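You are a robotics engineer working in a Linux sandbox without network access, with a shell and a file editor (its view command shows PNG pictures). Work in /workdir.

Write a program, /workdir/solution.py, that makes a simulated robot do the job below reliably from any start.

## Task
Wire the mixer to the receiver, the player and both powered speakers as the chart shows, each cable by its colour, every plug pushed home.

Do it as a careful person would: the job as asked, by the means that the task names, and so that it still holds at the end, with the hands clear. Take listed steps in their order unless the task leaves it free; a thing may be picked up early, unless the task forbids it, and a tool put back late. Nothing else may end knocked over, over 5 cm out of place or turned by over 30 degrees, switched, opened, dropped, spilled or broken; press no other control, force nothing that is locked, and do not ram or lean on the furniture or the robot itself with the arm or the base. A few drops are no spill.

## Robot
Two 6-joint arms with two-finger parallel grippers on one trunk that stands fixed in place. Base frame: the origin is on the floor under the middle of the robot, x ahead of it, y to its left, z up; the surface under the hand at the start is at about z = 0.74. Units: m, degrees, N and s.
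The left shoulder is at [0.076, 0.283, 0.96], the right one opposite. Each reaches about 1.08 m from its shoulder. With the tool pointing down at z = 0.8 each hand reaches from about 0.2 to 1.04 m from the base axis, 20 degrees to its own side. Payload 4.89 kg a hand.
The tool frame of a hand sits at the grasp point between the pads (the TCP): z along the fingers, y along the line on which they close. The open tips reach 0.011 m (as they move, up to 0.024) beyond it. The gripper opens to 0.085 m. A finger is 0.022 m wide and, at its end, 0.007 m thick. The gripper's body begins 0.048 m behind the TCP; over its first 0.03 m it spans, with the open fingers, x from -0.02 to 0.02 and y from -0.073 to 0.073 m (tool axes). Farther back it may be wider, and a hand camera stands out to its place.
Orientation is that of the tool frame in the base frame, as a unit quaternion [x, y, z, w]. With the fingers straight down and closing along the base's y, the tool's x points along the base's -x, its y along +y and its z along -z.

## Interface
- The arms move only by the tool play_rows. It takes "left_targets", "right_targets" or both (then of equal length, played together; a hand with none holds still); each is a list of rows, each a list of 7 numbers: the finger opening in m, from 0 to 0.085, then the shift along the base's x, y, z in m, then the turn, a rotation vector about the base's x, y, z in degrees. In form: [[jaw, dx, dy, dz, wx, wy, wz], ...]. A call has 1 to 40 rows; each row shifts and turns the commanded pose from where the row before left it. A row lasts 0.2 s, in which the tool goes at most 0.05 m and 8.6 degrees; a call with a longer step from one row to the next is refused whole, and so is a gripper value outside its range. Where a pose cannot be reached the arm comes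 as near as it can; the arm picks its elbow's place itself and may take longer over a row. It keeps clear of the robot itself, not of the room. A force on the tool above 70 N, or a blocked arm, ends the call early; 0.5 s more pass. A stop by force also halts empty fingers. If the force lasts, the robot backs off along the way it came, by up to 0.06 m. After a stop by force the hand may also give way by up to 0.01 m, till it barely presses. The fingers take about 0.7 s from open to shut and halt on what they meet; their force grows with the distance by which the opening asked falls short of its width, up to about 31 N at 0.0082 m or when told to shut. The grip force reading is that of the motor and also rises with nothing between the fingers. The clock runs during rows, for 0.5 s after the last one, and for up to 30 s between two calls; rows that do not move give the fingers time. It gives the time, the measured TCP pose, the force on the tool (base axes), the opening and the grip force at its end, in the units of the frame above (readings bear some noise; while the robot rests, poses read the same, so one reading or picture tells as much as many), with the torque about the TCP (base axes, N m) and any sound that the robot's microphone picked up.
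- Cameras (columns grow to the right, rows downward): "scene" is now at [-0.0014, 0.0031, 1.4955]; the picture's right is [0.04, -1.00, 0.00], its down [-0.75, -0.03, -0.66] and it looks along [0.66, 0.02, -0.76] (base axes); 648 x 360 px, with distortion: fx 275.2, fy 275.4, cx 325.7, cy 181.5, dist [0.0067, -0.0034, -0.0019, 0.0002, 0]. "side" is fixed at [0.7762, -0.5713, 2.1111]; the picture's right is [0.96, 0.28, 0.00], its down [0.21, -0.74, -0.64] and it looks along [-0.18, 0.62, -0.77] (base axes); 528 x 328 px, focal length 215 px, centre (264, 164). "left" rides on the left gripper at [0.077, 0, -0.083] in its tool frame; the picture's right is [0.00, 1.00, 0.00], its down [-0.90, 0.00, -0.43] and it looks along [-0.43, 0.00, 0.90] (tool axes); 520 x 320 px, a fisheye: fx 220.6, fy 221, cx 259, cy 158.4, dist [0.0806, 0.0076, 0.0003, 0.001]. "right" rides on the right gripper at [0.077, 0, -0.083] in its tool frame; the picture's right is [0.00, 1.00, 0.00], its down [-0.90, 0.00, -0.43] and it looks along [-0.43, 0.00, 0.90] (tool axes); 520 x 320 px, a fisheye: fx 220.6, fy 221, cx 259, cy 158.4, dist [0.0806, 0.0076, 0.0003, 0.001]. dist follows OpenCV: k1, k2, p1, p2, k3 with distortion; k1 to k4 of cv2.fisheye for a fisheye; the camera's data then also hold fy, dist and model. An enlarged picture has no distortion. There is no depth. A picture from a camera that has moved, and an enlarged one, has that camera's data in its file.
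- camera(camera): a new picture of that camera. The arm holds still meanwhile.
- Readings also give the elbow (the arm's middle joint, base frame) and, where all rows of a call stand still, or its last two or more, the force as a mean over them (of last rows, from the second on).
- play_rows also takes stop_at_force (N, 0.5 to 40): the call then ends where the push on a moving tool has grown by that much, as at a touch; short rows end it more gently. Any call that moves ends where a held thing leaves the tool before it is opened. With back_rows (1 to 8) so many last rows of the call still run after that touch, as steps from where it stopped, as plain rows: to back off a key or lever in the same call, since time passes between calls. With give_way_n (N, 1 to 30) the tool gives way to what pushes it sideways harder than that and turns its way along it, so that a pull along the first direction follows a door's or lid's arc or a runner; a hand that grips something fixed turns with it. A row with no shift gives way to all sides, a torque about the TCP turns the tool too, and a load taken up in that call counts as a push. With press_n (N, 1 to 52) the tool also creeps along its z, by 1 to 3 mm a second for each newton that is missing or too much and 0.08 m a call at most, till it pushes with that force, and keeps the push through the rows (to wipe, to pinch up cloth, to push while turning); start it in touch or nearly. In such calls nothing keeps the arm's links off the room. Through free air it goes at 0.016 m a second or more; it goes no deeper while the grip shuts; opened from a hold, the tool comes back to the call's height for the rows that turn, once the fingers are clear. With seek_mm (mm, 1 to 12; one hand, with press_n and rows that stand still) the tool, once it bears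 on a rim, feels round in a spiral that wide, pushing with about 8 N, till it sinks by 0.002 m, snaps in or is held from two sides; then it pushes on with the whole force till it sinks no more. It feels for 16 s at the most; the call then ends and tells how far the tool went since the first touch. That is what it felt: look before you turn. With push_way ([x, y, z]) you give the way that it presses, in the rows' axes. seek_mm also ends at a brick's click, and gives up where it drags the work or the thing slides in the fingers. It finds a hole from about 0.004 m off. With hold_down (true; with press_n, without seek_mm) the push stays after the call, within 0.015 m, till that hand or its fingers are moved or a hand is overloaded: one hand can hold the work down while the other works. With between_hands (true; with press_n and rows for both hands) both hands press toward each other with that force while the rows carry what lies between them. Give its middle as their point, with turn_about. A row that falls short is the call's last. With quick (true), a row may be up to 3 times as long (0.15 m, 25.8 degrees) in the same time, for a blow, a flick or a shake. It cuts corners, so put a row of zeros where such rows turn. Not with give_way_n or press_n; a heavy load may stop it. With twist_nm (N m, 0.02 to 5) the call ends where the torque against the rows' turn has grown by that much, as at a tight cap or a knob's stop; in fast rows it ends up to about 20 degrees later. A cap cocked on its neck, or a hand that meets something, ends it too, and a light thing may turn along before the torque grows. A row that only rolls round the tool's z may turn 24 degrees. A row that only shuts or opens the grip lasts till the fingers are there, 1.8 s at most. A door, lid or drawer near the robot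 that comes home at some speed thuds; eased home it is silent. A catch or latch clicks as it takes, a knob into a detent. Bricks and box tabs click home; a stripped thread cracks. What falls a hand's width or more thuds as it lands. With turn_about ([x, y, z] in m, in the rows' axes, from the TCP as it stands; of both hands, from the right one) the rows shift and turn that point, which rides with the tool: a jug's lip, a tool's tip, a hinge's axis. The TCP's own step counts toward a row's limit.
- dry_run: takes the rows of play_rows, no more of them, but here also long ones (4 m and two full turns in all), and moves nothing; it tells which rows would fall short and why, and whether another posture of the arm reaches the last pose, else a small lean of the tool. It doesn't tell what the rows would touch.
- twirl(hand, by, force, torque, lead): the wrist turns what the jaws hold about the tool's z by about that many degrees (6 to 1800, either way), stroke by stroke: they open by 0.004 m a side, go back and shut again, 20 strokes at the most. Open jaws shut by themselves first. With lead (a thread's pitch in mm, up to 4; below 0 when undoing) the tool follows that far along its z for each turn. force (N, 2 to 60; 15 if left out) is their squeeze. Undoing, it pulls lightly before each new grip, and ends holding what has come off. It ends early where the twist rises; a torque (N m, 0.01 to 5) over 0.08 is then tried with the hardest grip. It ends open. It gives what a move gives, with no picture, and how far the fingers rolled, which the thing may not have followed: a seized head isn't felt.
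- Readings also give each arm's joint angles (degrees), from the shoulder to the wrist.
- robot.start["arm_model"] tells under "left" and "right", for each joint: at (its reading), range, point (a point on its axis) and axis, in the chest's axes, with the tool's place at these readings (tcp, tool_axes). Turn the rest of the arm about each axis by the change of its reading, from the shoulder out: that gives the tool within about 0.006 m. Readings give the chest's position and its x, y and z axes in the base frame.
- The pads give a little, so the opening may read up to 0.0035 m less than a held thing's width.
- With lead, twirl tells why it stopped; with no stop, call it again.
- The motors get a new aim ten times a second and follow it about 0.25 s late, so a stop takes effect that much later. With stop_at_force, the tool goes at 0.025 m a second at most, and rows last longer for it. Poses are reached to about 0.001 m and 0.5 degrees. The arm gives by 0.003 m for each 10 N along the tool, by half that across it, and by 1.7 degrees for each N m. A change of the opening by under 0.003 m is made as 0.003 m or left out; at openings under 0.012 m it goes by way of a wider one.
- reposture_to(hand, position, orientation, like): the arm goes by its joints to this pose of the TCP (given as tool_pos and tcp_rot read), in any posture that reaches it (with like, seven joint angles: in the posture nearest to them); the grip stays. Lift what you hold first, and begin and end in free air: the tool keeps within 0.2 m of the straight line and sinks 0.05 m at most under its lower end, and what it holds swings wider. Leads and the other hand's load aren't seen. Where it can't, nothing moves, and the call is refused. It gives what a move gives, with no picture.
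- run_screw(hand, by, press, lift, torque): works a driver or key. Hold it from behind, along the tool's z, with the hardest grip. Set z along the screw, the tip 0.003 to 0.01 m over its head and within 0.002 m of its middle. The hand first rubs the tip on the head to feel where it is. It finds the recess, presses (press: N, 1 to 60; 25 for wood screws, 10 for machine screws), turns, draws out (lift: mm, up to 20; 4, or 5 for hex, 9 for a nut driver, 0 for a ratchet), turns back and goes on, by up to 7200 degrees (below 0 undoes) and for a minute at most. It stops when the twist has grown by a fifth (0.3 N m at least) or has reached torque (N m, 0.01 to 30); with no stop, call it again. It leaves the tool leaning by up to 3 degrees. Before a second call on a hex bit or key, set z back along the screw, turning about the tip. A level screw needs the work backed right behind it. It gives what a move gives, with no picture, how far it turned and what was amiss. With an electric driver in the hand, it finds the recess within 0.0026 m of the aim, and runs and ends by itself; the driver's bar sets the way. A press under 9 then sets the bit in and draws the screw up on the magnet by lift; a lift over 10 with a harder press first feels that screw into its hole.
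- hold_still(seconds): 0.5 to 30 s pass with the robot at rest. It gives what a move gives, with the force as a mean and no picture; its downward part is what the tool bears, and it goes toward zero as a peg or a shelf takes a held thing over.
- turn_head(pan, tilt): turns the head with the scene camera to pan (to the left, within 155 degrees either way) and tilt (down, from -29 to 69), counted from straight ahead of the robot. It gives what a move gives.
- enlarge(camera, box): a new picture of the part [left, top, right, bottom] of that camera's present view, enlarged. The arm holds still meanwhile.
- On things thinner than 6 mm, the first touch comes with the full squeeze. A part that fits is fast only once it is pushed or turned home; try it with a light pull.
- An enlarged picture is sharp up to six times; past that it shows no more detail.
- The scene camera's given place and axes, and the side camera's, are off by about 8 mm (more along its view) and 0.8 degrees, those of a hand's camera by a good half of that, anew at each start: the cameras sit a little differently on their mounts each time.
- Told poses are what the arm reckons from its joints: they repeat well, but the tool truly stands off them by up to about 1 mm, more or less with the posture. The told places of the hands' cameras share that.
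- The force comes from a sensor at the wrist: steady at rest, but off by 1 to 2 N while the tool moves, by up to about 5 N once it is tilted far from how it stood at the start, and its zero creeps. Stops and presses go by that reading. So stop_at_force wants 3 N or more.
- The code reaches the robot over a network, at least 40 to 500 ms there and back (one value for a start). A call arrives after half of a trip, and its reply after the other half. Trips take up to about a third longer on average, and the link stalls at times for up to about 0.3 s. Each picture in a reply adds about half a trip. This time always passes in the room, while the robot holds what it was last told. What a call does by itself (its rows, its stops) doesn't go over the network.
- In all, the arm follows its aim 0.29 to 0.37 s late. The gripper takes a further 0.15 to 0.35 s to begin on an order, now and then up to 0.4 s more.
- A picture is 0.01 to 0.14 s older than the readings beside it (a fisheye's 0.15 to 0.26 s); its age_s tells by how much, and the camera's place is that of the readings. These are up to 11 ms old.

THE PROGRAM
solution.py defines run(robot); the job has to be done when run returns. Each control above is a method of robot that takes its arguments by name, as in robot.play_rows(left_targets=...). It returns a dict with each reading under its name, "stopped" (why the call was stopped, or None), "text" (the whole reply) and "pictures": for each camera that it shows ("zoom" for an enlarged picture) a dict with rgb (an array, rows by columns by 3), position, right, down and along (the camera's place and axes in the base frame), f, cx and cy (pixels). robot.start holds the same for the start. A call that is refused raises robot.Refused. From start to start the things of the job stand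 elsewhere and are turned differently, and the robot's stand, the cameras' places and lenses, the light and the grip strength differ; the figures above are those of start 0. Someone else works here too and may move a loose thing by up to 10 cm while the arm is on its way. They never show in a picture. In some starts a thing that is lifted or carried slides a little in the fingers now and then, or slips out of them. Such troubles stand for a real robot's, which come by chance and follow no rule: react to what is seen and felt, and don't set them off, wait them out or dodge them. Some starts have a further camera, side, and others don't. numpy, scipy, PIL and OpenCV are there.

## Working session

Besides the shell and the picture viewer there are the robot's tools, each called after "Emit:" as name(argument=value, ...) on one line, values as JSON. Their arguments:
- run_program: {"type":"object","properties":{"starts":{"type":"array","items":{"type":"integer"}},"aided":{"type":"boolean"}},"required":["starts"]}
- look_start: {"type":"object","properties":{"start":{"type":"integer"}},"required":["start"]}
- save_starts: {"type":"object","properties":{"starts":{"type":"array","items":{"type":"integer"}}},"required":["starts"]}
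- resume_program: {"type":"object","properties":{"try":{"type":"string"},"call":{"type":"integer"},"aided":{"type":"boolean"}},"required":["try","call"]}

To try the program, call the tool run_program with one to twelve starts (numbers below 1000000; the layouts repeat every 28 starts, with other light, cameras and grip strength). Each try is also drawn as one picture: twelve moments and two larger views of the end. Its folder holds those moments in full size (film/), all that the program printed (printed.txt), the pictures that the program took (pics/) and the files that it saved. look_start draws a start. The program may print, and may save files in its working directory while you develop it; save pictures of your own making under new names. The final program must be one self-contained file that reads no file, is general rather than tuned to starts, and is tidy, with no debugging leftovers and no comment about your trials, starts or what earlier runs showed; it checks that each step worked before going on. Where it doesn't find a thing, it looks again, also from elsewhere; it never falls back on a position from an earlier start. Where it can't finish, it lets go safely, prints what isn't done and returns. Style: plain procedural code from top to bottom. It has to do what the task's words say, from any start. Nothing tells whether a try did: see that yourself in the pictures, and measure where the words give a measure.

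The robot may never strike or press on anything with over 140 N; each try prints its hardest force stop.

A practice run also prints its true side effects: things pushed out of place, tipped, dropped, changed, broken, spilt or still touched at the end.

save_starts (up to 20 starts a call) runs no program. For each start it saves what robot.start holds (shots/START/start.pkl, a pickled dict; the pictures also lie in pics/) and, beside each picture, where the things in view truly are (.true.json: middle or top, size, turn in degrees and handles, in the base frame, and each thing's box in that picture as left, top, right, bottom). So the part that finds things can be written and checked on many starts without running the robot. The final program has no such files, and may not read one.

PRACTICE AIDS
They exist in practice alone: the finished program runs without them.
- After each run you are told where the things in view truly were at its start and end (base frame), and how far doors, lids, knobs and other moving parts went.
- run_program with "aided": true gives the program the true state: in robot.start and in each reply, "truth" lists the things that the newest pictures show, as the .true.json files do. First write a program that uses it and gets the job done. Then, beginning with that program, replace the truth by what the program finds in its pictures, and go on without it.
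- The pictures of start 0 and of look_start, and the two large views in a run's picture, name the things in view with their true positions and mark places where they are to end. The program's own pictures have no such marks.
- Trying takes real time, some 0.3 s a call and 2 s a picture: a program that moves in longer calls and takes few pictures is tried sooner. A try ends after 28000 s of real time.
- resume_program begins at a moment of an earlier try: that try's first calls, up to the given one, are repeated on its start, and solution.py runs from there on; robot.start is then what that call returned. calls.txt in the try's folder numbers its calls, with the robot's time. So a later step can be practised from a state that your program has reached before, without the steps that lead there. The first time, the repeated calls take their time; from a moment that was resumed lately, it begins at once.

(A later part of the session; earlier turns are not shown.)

```bash
cd /workdir && python3 tr.py 018/67 | cut -c1-5000
```

```text
== 018_start67 3249s Not done: green cable to MIC 2, orange cable to OUT R, orange cable to right INPUT s s 
45 GO purple LINE3 L 2.8 46 [-.137 .18 -.042] [-.6 -.8 .] snap s 
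69 GO purple LINEOUT L 10.4 66 [-.115 .153 -.042] [-1. .2 -.1] snap s f:N f:N 
98 ASIDE green OUTB+MIC2 L 9.8 -90 [.185 .101 -.038] [. -1. .1] chk.36 laid [-.072 .222 -.038] [-.77 -.64 -.] True s f:N f:f 
124 GO green OUTB L 5.9 66 [-.073 .234 -.04] [-1. -.2 .] snap s NO PLAN s 
162 DRAG green MIC2 L 57.3 60 [.093 .035 -.083] [-.1 .7 -.7] touch@171 touch@172 touch@174 touch@176 touch@178 touch@180 touch@182 laid [.094 .036 -.057] [-.11 .7 -.7] True s 
196 DRAG green MIC2 L 38.8 -90 [.229 .166 -.037] [.4 .9 .1] touch@200 pick: not reached s 
214 DRAG green MIC2 L 60.3 60 [.229 .166 -.036] [.4 .9 .1] touch@217 pick: not reached touch@220 touch@222 touch@224 touch@226 touch@228 touch@230 touch@232 touch@234 touch@236 touch@238 touch@240 touch@242 touch@244 touch@246 touch@248 touch@250 touch@252 touch@254 touch@256 touch@258 touch@260 touch@262 touch@264 touch@266 touch@268 touch@270 touch@272 touch@274 touch@276 touch@278 nr nr nr nr nr nr nr nr nr nr nr nr nr nr nr nr nr nr nr nr nr nr nr nr touch@287 nr nr nr nr touch@289 touch@291 nr nr nr nr touch@293 nr nr touch@295 nr nr touch@297 touch@299 touch@301 touch@303 touch@305 nr nr touch@307 touch@309 nr nr touch@311 touch@313 touch@315 s NO PLAN nr nr touch@317 touch@319 touch@321 nr nr touch@323 touch@325 nr nr nr nr touch@327 touch@329 nr nr nr touch@331 nr nr touch@338 touch@340 touch@342 touch@344 touch@347 touch@349 touch@351 touch@353 touch@355 touch@357 touch@359 touch@361 touch@363 touch@365 touch@367 touch@369 touch@371 touch@373 touch@375 touch@377 touch@379 touch@381 touch@383 touch@385 touch@387 touch@389 touch@391 touch@393 touch@395 touch@397 touch@399 touch@401 touch@403 touch@405 touch@407 touch@409 touch@411 touch@413 touch@415 touch@417 touch@419 touch@421 touch@423 touch@425 touch@427 touch@429 touch@431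 touch@433 touch@435 touch@437 touch@439 touch@441 touch@443 touch@445 touch@447 touch@449 touch@451 touch@453 touch@455 touch@457 touch@459 touch@461 touch@463 touch@465 touch@467 touch@469 touch@471 touch@473 touch@475 touch@477 touch@479 touch@481 s f:N f:m 
487 GO yellow OUTA L 7.7 56 [.079 .08 -.04] [-.2 -1. .] touch@488 touch@490 touch@492 pick: no travel touch@494 touch@496 touch@498 touch@500 touch@502 touch@504 touch@506 touch@508 touch@510 touch@512 touch@514 touch@516 touch@518 touch@520 touch@522 touch@524 touch@526 touch@528 touch@530 touch@532 touch@534 touch@536 touch@538 touch@540 touch@542 touch@544 touch@546 touch@548 touch@550 touch@552 touch@554 touch@556 touch@558 touch@560 touch@562 touch@564 touch@568 touch@570 touch@572 touch@574 touch@576 touch@578 touch@580 touch@582 touch@584 touch@586 touch@588 touch@590 touch@592 touch@594 touch@596 touch@598 touch@600 touch@602 touch@604 touch@606 touch@608 touch@610 touch@612 touch@614 touch@616 touch@618 touch@620 touch@622 touch@624 touch@626 touch@628 touch@630 touch@632 touch@634 touch@636 touch@638 touch@640 touch@642 touch@644 touch@646 touch@648 touch@650 touch@652 touch@654 touch@656 touch@658 touch@660 touch@662 touch@664 touch@666 touch@668 pop touch@670 touch@672 touch@674 touch@676 touch@678 touch@680 touch@682 touch@684 touch@688 touch@690 touch@692 touch@694 touch@696 touch@698 touch@700 touch@702 s s f:f 
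720 GO yellow MIC1 L 7.9 56 [.12 .073 -.036] [-.2 -1. .1] snap doubt LINE 3 .62 14.9 review LINE 3 .66 15.0 doubt LINE OUT .0 8.2 review LINE OUT .0 8.0 s doubt OUT B .59 2.8 review OUT B .65 2.9 s 
795 GO green PRESS+OUTB L 1.3 66 [.157 -.003 .01] [1. . -.1] rocked [2. -.1 -1.1] doubt LINE 3 .63 15.0 review LINE 3 .66 15.1 doubt LINE OUT .0 14.8 review LINE OUT .0 22.3 
831 GO purple LINE3 L 3.1 46 [-. .02 -.017] [. . -1.] pop snap s nr nr s s 
873 DRAG purple LINEOUT L 27.1 60 [-.224 -.036 -.101] [-.6 -.1 -.8] touch@880 touch@882 touch@884 touch@886 touch@888 touch@890 laid [.058 .056 -.037] [.27 -.59 -.76] True s 
904 GO purple LINEOUT L 3.1 56 [-.184 .091 -.051] [-.7 -.2 -.7] snap s 
931 GO yellow OUTA R 6.7 66 [.114 .099 -.04] [.9 -.4 .] snap s f:m 
957 GO white OUTL R 4.9 46 [-.001 -.194 -.04] [-. 1. .] aside [-4. 16. .] pushed 22 [8. .4 7.] rocked [6.6 .2 5.3] h.41/.5:18° aside [-4. 16. .] pushed 26 [1. -1.2 5.1] rocked [.4 -1.8 3.1] push: no room [-.001] [-.002] [-.022] aside [-4. 16. .] pushed 30 [3. -3.7 12.3] laid [-.055 -.357 -.035] [-.18 -.98 -.01] True s f:m 
1008 GO white OUTL R 4.3 46 [-.052 -.356 -.039] [-.3 -.9 -.1] aside [-8. 12. .] snap s 
1036 GO white leftINPUT L 10.7 46 [.088 -.244 -.038] [.9 -.5 -.] h.39/.43:11° push: no room [.005] [.008] [-.046] push: no room [.005] [.008] [-.036] laid [.091 .257 -.038] [.77 .64 -.] True s 
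1065 GO white leftINPUT L 5.8 56 [.085 .264 -.042] [.4 .9 -.1] push: no room [.006] [.017] [-.048] push: no room [.006] [.017] [-.049] laid [-.006 .264 -.038] [.5 .87 -.] True s 
1102 GO white leftINPUT L 2.9 46 [-.016 .278 -.04] [.6 .8 -.1] snap
```

```bash
cd /workdir && cat sv.py | head -40; cat t15.py; awk -F'[][ ]' '$2>=124 && $2<=222' runs/018_start67/trace.txt | cut -c1-170
```

```text
# usage: sv.py out cols size  run:call[:tag[:views[:map]]] ...
exec(open('dl.py').read())
out,cols,size=sys.argv[1],int(sys.argv[2]),int(sys.argv[3]); ims=[]; L={}
for a in sys.argv[4:]:
    p=a.split(':')+['']*3; run_='%s_start%s'%tuple(p[0].split('/')); call=int(p[1]); tag=p[2] or None
    if run_ not in L: L[run_]=[kw for n,kw,r in rawlog(run_) if n=='dump']
    c=[kw for kw in L[run_] if tag in(None,kw['tag']) and kw['call']>=call]
    d=unslim(c[0]); w=d['world']
    for k,v in enumerate(d['views']):
        if p[3] and str(k) not in p[3]: continue
        plugs=d.get('plugs') or [q for P in w['plugs'].values() for q in P]
        im=draw(w,v,plugs if p[4]!='raw' else [],w['cables'] if p[4]=='c' else None,p[4] if p[4] in WIRING else None)
        s=size/max(im.shape[:2]); im=cv2.resize(im,None,fx=s,fy=s,interpolation=cv2.INTER_AREA)
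        cv2.putText(im,'%s:%d'%(p[0],d['call']),(3,13),0,0.45,(255,255,0),1); ims.append(im)
grid(ims,cols,'v/'+out+'.png')
exec(open('dl.py').read())
def show(run_,a,b):
    n=0
    for name,kw,r in rawlog(run_):
        if name in('dump','start'): continue
        n+=1
        if a<=n<=b and name=='play_rows':
            h='left' if 'left_targets' in kw else 'right'; rows=np.array(kw[h+'_targets'])
            print(n,h,len(rows),rows[0,0].round(3),(rows[:,1:4].sum(0)*1000).round(1),rows[:,4:].sum(0).round(1),r[h+'_tool_pos'],r[h+'_ft_force'],r[h+'_width'],r[h+'_joint angles'],(r['stopped'] or '')[:330])
if __name__=='__main__':
  for a in sys.argv[1:]:
    p=a.split(':'); print(a); show('%s_start%s'%tuple(p[0].split('/')),int(p[1]),int(p[2]))
[124 435s] gender share 0.425
[124 435s] face green [-0.073  0.234 -0.04 ] True female
[124 435s] direct 5.9
[124 435s] GO green OUTB L 5.9 66 [-0.073  0.234 -0.04 ] [-1.  -0.2  0. ] [-0.4  -0.07 -0.91] 0.032
[126 442s] check 0.45 [ 0.909  0.701 -0.002]
[127 446s] reached [ 0.687 -0.145 -0.026] [0.8, 0.2, 0.6]
[128 448s] shut 0.0183 30.1 [0.8, 0.4, 0.7]
[131 476s] brought OUT B 2.6 [ 0.47 -0.76 -0.44]
[137 494s] held 0.38/0.3/0.41 [ 0.95   0.333 -0.89 ] 4.3 0.0183 [-0.4, 0.3, 2.8]
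[139 497s]      ! the left tool went since the first touch: [0.016, 0.0025, 0.0016] | heard: snap | stopped in row 3 (left hand): it sank and bears again, or is held from
[139 504s] pushed 22 [ 1.8 -2.5 -1.2] -5.0 [-1.9, 1.5, 2.2]
[139 504s] SEATED OUT B
[152 538s] survey [0.06  0.048 0.001] 4 {'green': [0.44], 'yellow': [0.62, 0.61], 'white': [0.57, 0.51], 'orange': [0.58, 0.57]}
[152 538s] direct inf
[152 538s] NO PLAN
[162 576s] survey [ 0.185  0.112 -0.028] 4 {'green': [0.52], 'yellow': [0.62, 0.52], 'white': [0.57, 0.51], 'orange': [0.58, 0.57]}
[162 576s] direct inf
[162 576s] DRAG green MIC2 L 57.3 60 [ 0.093  0.035 -0.083] [-0.1  0.7 -0.7] [ 0.08  0.14 -0.99] 0.016
[169 628s] reached [-0.035 -0.967 -0.438] [-0.2, 0.5, 0.0]
[170 630s] shut 0.0043 30.3 [0.2, 0.1, 0.3]
[171 630s]      ! stopped in row 2 (left hand): the force on the tool changed by as much as was asked; the commanded pose now lies on the row's line, as far along as the 
[172 633s]      ! stopped in row 2 (left hand): the force on the tool changed by as much as was asked; the commanded pose now lies on the row's line, as far along as the 
[174 637s]      ! stopped in row 1 (left hand): the force on the tool changed by as much as was asked; the commanded pose now lies on the row's line, as far along as the 
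[176 640s]      ! stopped in row 1 (left hand): the force on the tool changed by as much as was asked; the commanded pose now lies on the row's line, as far along as the 
[178 642s]      ! stopped in row 1 (left hand): the force on the tool changed by as much as was asked; the commanded pose now lies on the row's line, as far along as the 
[180 645s]      ! stopped in row 1 (left hand): the force on the tool changed by as much as was asked; the commanded pose now lies on the row's line, as far along as the 
[182 648s]      ! stopped in row 1 (left hand): the force on the tool changed by as much as was asked; the commanded pose now lies on the row's line, as far along as the 
[184 652s] laid [ 0.094  0.036 -0.057] [-0.11  0.7  -0.7 ] True
[196 683s] survey [ 0.087 -0.001 -0.032] 4 {'green': [0.41], 'yellow': [0.61, 0.6], 'white': [0.51, 0.37], 'orange': [0.49, 0.49]}
[196 683s] direct inf
[196 683s] DRAG green MIC2 L 38.8 -90 [ 0.229  0.166 -0.037] [0.4 0.9 0.1] [ 0.  0. -1.] 0.024
[200 728s]      ! stopped in row 14 (left hand): the force on the tool changed by as much as was asked; the commanded pose now lies on the row's line, as far along as the
[201 732s] reached [-1.041  0.241  7.712] [-0.2, 1.3, 2.0]
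[201 732s] pick: not reached
[214 767s] survey [ 0.185  0.113 -0.028] 4 {'green': [0.5], 'yellow': [0.64, 0.57], 'white': [0.51, 0.37], 'orange': [0.49, 0.49]}
[214 767s] direct inf
[214 767s] DRAG green MIC2 L 60.3 60 [ 0.229  0.166 -0.036] [0.4 0.9 0.1] [ 0.27  0.39 -0.88] 0.016
[217 798s]      ! stopped in row 5 (left hand): the force on the tool changed by as much as was asked; the commanded pose now lies on the row's line, as far along as the 
[218 801s] reached [-11.424 -15.484  34.383] [-2.5, 1.0, -1.3]
[218 801s] pick: not reached
[220 804s]      ! stopped in row 4 (left hand): the force on the tool changed by as much as was asked; the commanded pose now lies on the row's line, as far along as the 
[222 812s]      ! stopped in row 3 (left hand): the force on the tool changed by as much as was asked; the commanded pose now lies on the row's line, as far along as the 
```

View /workdir/runs/018_start67/film.png

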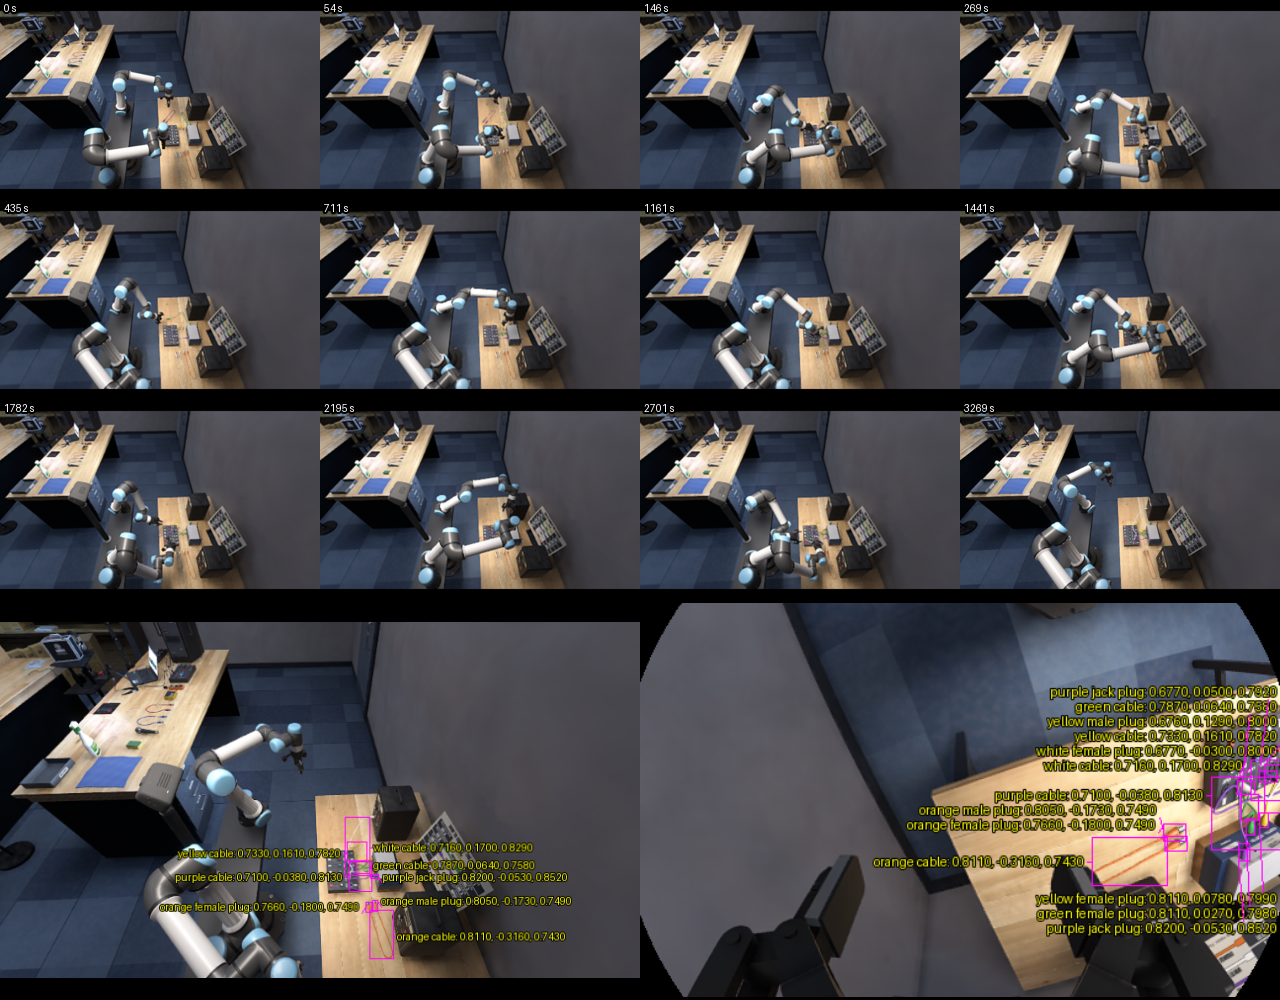

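```bash
cd /workdir && python3 sv.py a 4 400 018/67:162:survey::c 018/67:214:survey::raw 018/67:315:survey::raw && python3 t15.py 018/67:163:184 018/67:215:226 | cut -c1-200
```

```text
018/67:163:184
163 right 6 0.085 [ -64.1 -129.5   17.4] [  4.3   6.4 -23.6] [0.6564, -0.0421, 1.0312] [-1.1, -0.1, -0.3] 0.085 [25.4, 21.3, 0.0, 89.9, 133.0, 101.6, -58.0] 
164 right 21 0.085 [-256.4 -517.9   68.8] [ 20.6  16.1 -99.9] [0.4006, -0.5596, 1.1002] [0.1, -0.3, 0.4] 0.085 [-43.5, -20.3, 0.0, 112.7, 92.1, 90.1, -23.7] 
165 left 10 0.016 [ -7.8 -30.4  10. ] [-6.2  5.  34.6] [0.7981, 0.1623, 1.0554] [0.6, 0.8, 0.1] 0.016 [8.7, 32.7, 0.0, 64.2, 109.3, 87.9, -78.4] 
166 left 17 0.016 [-16.1 -61.1   0.1] [-8.3  6.2 69.8] [0.7816, 0.1011, 1.0558] [0.2, 1.1, 0.5] 0.016 [14.7, 36.8, 0.0, 55.9, 100.8, 91.9, -2.0] 
167 left 29 0.016 [ -27.  -106.4   -0.3] [ -5.1  -4.2 122.3] [0.7545, -0.0049, 1.0558] [0.1, 0.6, 0.3] 0.016 [24.7, 48.1, 0.0, 34.6, 83.5, 98.9, 130.9] 
168 left 8 0.016 [   0.1   -0.4 -192.6] [ 0.1 -0.1  0.2] [0.7539, -0.005, 0.8631] [0.0, 0.6, 0.1] 0.016 [24.7, 51.4, 0.0, 57.2, 109.7, 99.1, 130.9] 
169 left 14 0.016 [  4.3   6.1 -46.4] [0.1 0.3 0.1] [0.7582, 0.0001, 0.8163] [-0.2, 0.5, 0.0] 0.016 [24.2, 54.3, 0.0, 58.7, 113.7, 98.9, 130.4] 
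170 left 3 0.0 [0. 0. 0.] [0. 0. 0.] [0.7583, 0.0001, 0.8165] [0.2, 0.1, 0.3] 0.0043 [24.2, 54.3, 0.0, 58.7, 113.8, 98.9, 130.4] 
171 left 2 0.0 [-0.9 -1.7 31.9] [0. 0. 0.] [0.7602, 0.0008, 0.8381] [3.6, 1.1, -4.1] 0.0043 [24.1, 53.1, 0.0, 57.9, 112.0, 98.9, 130.1] stopped in row 2 (left hand): the force on the tool changed by a
172 left 8 0.0 [-18.9 161.2  67.1] [ -0.3  -0.3 -39.2] [0.7588, 0.0157, 0.8422] [4.1, -2.6, -6.5] 0.0043 [23.0, 50.9, 0.0, 61.7, 114.9, 98.1, 123.5] stopped in row 2 (left hand): the force on the tool
173 left 2 0.0 [  1.4 -14.9  -4.1] [0.6 0.  5.3] [0.7601, 0.0023, 0.8399] [4.3, 3.1, -5.5] 0.0043 [24.1, 53.0, 0.0, 57.7, 111.5, 99.3, 129.8] 
174 left 12 0.0 [-18.8 159.7  65.3] [ -0.8  -0.  -38.9] [0.761, 0.0031, 0.8437] [4.7, 2.7, -7.5] 0.0043 [24.0, 52.8, 0.0, 57.5, 111.1, 99.1, 129.6] stopped in row 1 (left hand): the force on the tool 
175 left 2 0.0 [-0.9 -0.8 -3.8] [ 0.2 -0.1  0.1] [0.759, 0.0017, 0.8409] [6.0, 2.8, -6.1] 0.0043 [24.2, 52.9, 0.0, 57.8, 111.5, 99.2, 129.8] 
176 left 21 0.0 [ -21.3 -126.5   64.3] [ -0.9  -0.1 -58.9] [0.76, 0.002, 0.8433] [6.2, 2.5, -7.3] 0.0043 [24.1, 52.6, 0.0, 57.9, 111.6, 99.1, 129.5] stopped in row 1 (left hand): the force on the tool
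177 left 2 0.0 [-1.  -0.3 -2.4] [0.2 0.1 0.3] [0.7589, 0.0015, 0.8414] [7.1, 2.8, -7.6] 0.0043 [24.3, 52.9, 0.0, 57.6, 111.2, 99.4, 130.4] 
178 left 25 0.0 [ -21.2 -126.3   63.8] [ -1.2   0.1 -59.2] [0.7592, 0.0022, 0.8432] [6.3, 2.3, -7.8] 0.0043 [24.2, 52.7, 0.0, 57.6, 111.0, 99.4, 130.3] stopped in row 1 (left hand): the force on the t
179 left 2 0.0 [-0.3 -0.7 -1.8] [ 0.1 -0.1 -0.1] [0.7581, 0.0013, 0.8419] [7.2, 3.3, -7.4] 0.0043 [24.3, 52.8, 0.0, 57.7, 111.2, 99.5, 130.4] 
180 left 17 0.0 [ -46.4 -169.3   63.3] [ -0.7   0.2 -39.2] [0.7597, 0.0029, 0.8449] [5.4, 1.6, -7.7] 0.0043 [24.1, 52.5, 0.0, 57.8, 111.3, 99.3, 129.9] stopped in row 1 (left hand): the force on the t
181 left 2 0.0 [-1.6 -1.6 -3. ] [0.2 0.1 0.1] [0.7587, 0.0015, 0.8426] [6.0, 3.3, -5.9] 0.0043 [24.3, 52.7, 0.0, 57.9, 111.5, 99.4, 130.1] 
182 left 8 0.0 [ -47.  -169.5   62.6] [ -0.6   0.3 -39.1] [0.759, -0.0045, 0.8421] [4.0, 3.6, -5.4] 0.0043 [24.7, 53.1, 0.0, 57.2, 111.4, 99.7, 128.3] stopped in row 1 (left hand): the force on the to
183 left 2 0.0 [-0.3  6.   0.5] [-0.2  0.1  2.3] [0.7583, 0.0007, 0.8425] [4.0, 1.1, -4.5] 0.0043 [24.3, 52.6, 0.0, 58.1, 111.8, 99.3, 130.0] 
184 left 2 0.0 [0. 0. 0.] [0. 0. 0.] [0.7583, 0.0009, 0.8426] [4.1, 1.4, -4.5] 0.0043 [24.3, 52.6, 0.0, 58.1, 111.7, 99.3, 130.0] 
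018/67:215:226
215 left 15 0.016 [ -6.8 -86.9 -58.7] [ 33.2 -21.2 -60.5] [0.7539, 0.2042, 0.9347] [-0.2, 1.0, 1.1] 0.0156 [0.7, 30.2, 0.0, 87.1, 126.1, 72.2, -1.9] 
216 left 31 0.016 [ -14.4 -185.8 -125.6] [  64.1    1.2 -146.3] [0.7394, 0.0189, 0.8094] [-0.1, 2.2, -0.4] 0.0152 [29.0, 52.9, 0.0, 67.4, 123.3, 117.7, -129.1] 
217 left 14 0.016 [ 12.5  17.8 -41.8] [ 0.4  0.  -0. ] [0.7404, 0.0218, 0.8008] [-3.4, -0.2, -0.7] 0.0156 [28.8, 53.4, 0.0, 67.9, 124.5, 117.6, -129.8] stopped in row 5 (left hand): the force on the t
218 left 2 0.016 [-0.2 -0.2  0.5] [0. 0. 0.] [0.7405, 0.0212, 0.802] [-2.5, 1.0, -1.3] 0.0152 [28.9, 53.6, 0.0, 67.5, 124.0, 118.1, -129.7] 
219 left 3 0.016 [-12.  -17.5  43.7] [0. 0. 0.] [0.7296, 0.0041, 0.8453] [-0.6, 0.9, -2.3] 0.0156 [30.4, 50.7, 0.0, 65.6, 118.4, 118.2, -127.9] 
220 left 11 0.016 [109.  134.4 209.3] [-21.5   4.9   6.6] [0.7582, 0.0404, 0.8967] [-1.0, -0.1, -6.1] 0.0156 [25.8, 47.5, 0.0, 62.5, 113.2, 113.4, -130.7] stopped in row 4 (left hand): the force on th
221 left 3 0.016 [-28.6 -36.3 -51.4] [ 4.1 -2.2 -2. ] [0.7286, 0.0041, 0.8464] [-0.2, 1.6, -0.4] 0.0156 [30.2, 50.3, 0.0, 66.0, 118.7, 117.3, -128.0] 
222 left 9 0.016 [  0.    0.  218.2] [-0.  0. -0.] [0.7297, 0.0055, 0.8937] [0.4, 2.0, -6.3] 0.0156 [30.2, 47.8, 0.0, 63.3, 113.0, 117.8, -127.9] stopped in row 3 (left hand): the force on the tool ch
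223 left 3 0.016 [ -1.1  -1.4 -47.3] [-0.7 -0.1 -0.1] [0.7283, 0.0026, 0.8484] [-0.9, 0.3, -0.4] 0.0156 [30.2, 50.2, 0.0, 65.9, 118.4, 117.0, -127.9] 
224 left 9 0.016 [  0.    0.  227.7] [-0. -0. -0.] [0.7291, 0.0037, 0.8934] [0.8, 1.4, -6.6] 0.0156 [30.2, 47.7, 0.0, 63.5, 113.2, 117.4, -127.9] stopped in row 3 (left hand): the force on the tool ch
225 left 3 0.016 [ -0.8  -1.1 -45. ] [-0.6 -0.1 -0.1] [0.7271, 0.0014, 0.8498] [-0.5, 0.8, -1.0] 0.0156 [30.2, 49.8, 0.0, 66.5, 119.2, 116.6, -127.9] 
226 left 10 0.016 [ 94.8 138.7 183.6] [-18.6   7.3 -11.8] [0.753, 0.04, 0.8967] [-0.2, -0.2, -7.2] 0.0156 [25.3, 46.0, 0.0, 65.2, 115.7, 111.0, -136.1] stopped in row 3 (left hand): the force on the t
```

View /workdir/v/a.png

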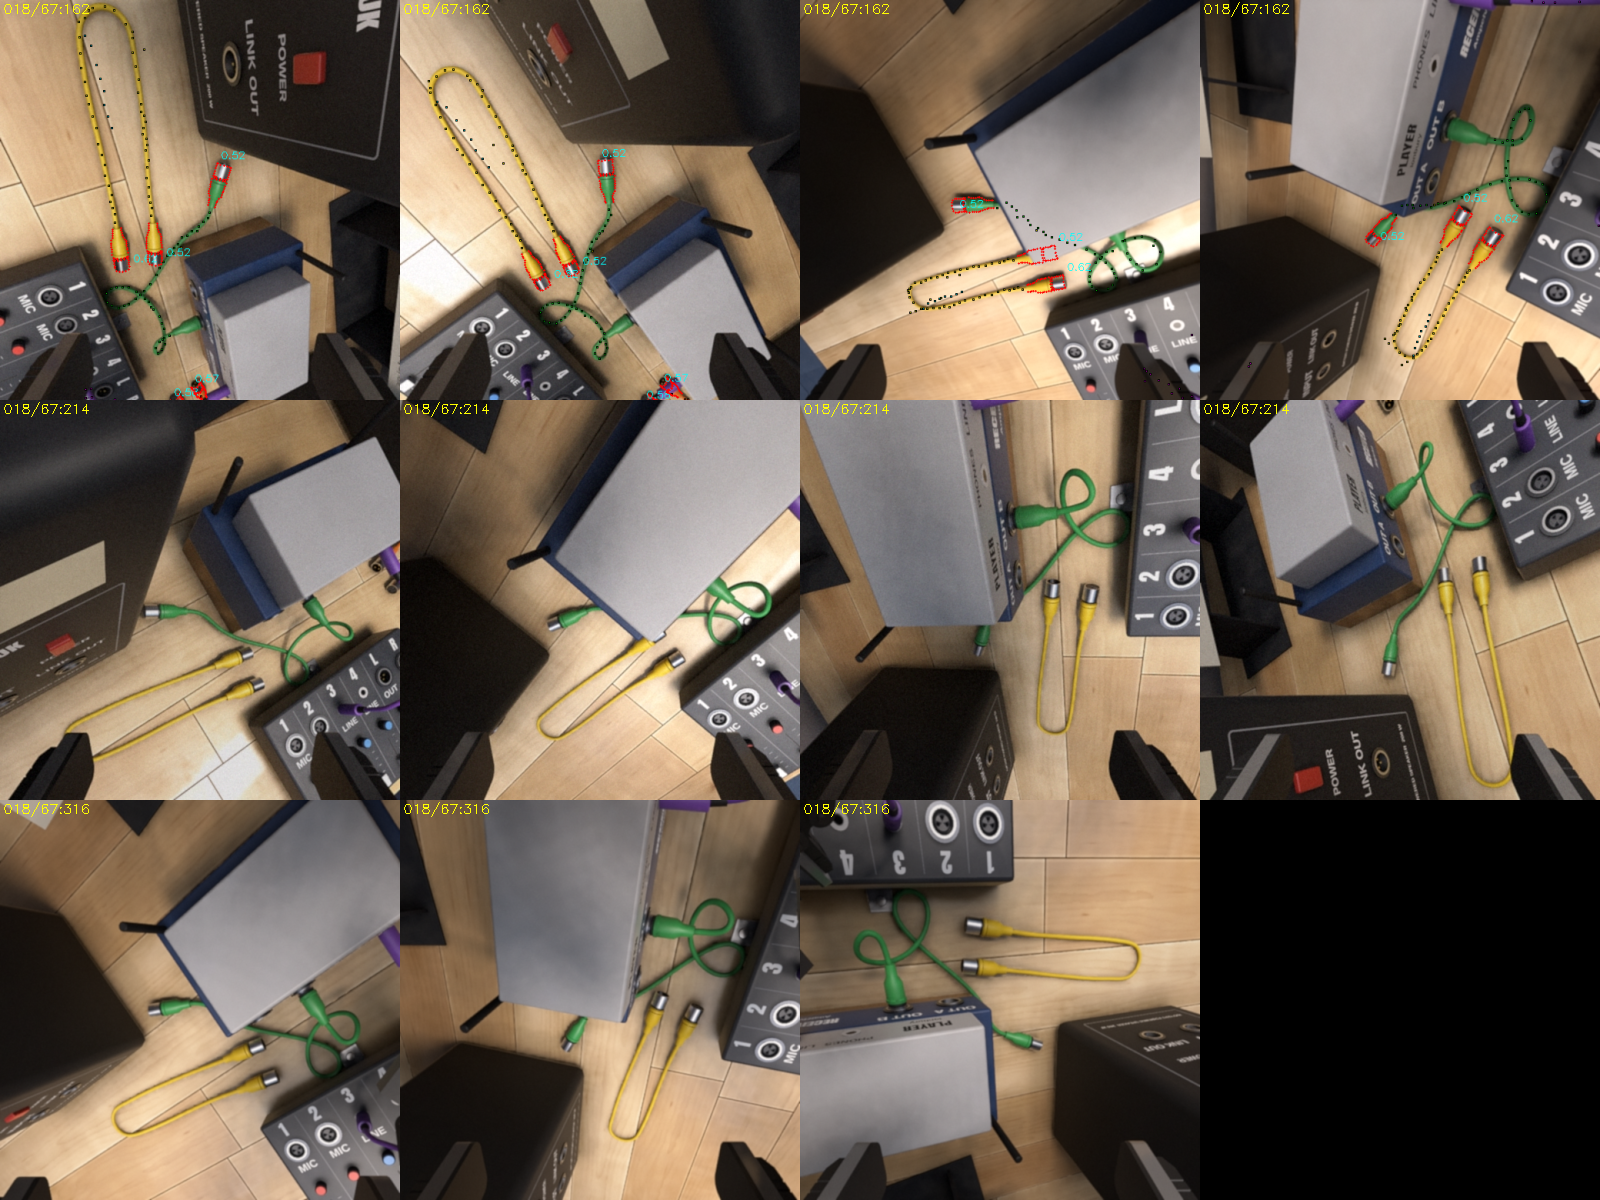

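```bash
cd /workdir && cat t23.py; cat t16.py; python3 sv.py a 4 400 018/60:109:survey::c 018/60:142:survey::c 018/60:233:survey::c 018/67:214:survey::c
```

```text
# replan on stored surveys
exec(open('dl.py').read()); R.quiet=True; np.set_printoptions(precision=3,suppress=True)
def resurvey(d):
    global look
    w=d['world']; V=list(d['views']); w['cables']={}; w['plugs']={}; w['tried']=[]
    look=lambda *a,**k: V.pop(0) if V else None
    survey_cables(w,d['mid']); return w
if __name__=='__main__':
  for a in sys.argv[1:]:
    r,call,c=a.split(':'); run_='%s_start%s'%tuple(r.split('/'))
    d=unslim([kw for n,kw,_ in rawlog(run_) if n=='dump' and kw['tag']=='survey' and kw['call']<=int(call)][-1]); w=resurvey(d)
    P=w['plugs'][c] or unseen_plug(w,c); t=time.process_time(); print(a,d['call'],[(round(p.get('quality',0),2),len(lead_of(w,p))) for p in P],end=' ')
    if not P: print(); continue
    plan=choose_plan(w,P); print('direct',R.last[1],'cpu %.1f'%(time.process_time()-t),end=' '); R.plan(w,plan)
    if np.isfinite(plan['cost']) and not plan['seat']:
        h=as_held(plan,plan['pose']); poses,costs=rest_poses(w,plan['hand'],plan['pose'],h,resting_places(w,plan['plug'],plan['sockets'][0])); q=outer_plug(poses[np.argmin(costs)],h)
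        print('     grip',rig(w,carry(plan['pose'],[0,0,.02])),'->',rig(w,q['tip']),q['axis'].round(1),costs.min().round(1))
exec(open('dl.py').read())
def state(run_,call):
    n=0; w=None
    for name,kw,r in rawlog(run_):
        if name=='dump': w=kw['world']; continue
        if name=='start': continue
        n+=1
        if name=='play_rows': last=r
        if n==call: w=unslim(w); w['reading']=last; return w
if __name__=='__main__':
  for run_,call,h in (('010_start4',61,'left'),('010_start4',62,'left'),('010_start4',85,'left'),('010_start3',197,'left'),('010_start3',198,'left'),('010_start4',217,'left'),('010_start5',322,'right')):
    w=state(run_,call); B=standing_arm(w,h); g=gap_to_solids(w,B); f=gap_to_balls(B,fixed_balls(w)); o=gap_to_balls(B,standing_arm(w,OTHER[h])); n=len(B)-21
    k=n+np.argmin(g[n:]); j=24+np.argmin(g[24:n])
    print(run_,call,'link',k-n,g[k].round(3),rig(w,B[k,:3]),'hand',g[j].round(3),rig(w,B[j,:3]),'fing',g[:24].min().round(3),'fixed',f.min().round(3),'other',o.min().round(3),tool_pose(w,h)[:3,2].round(2))
```

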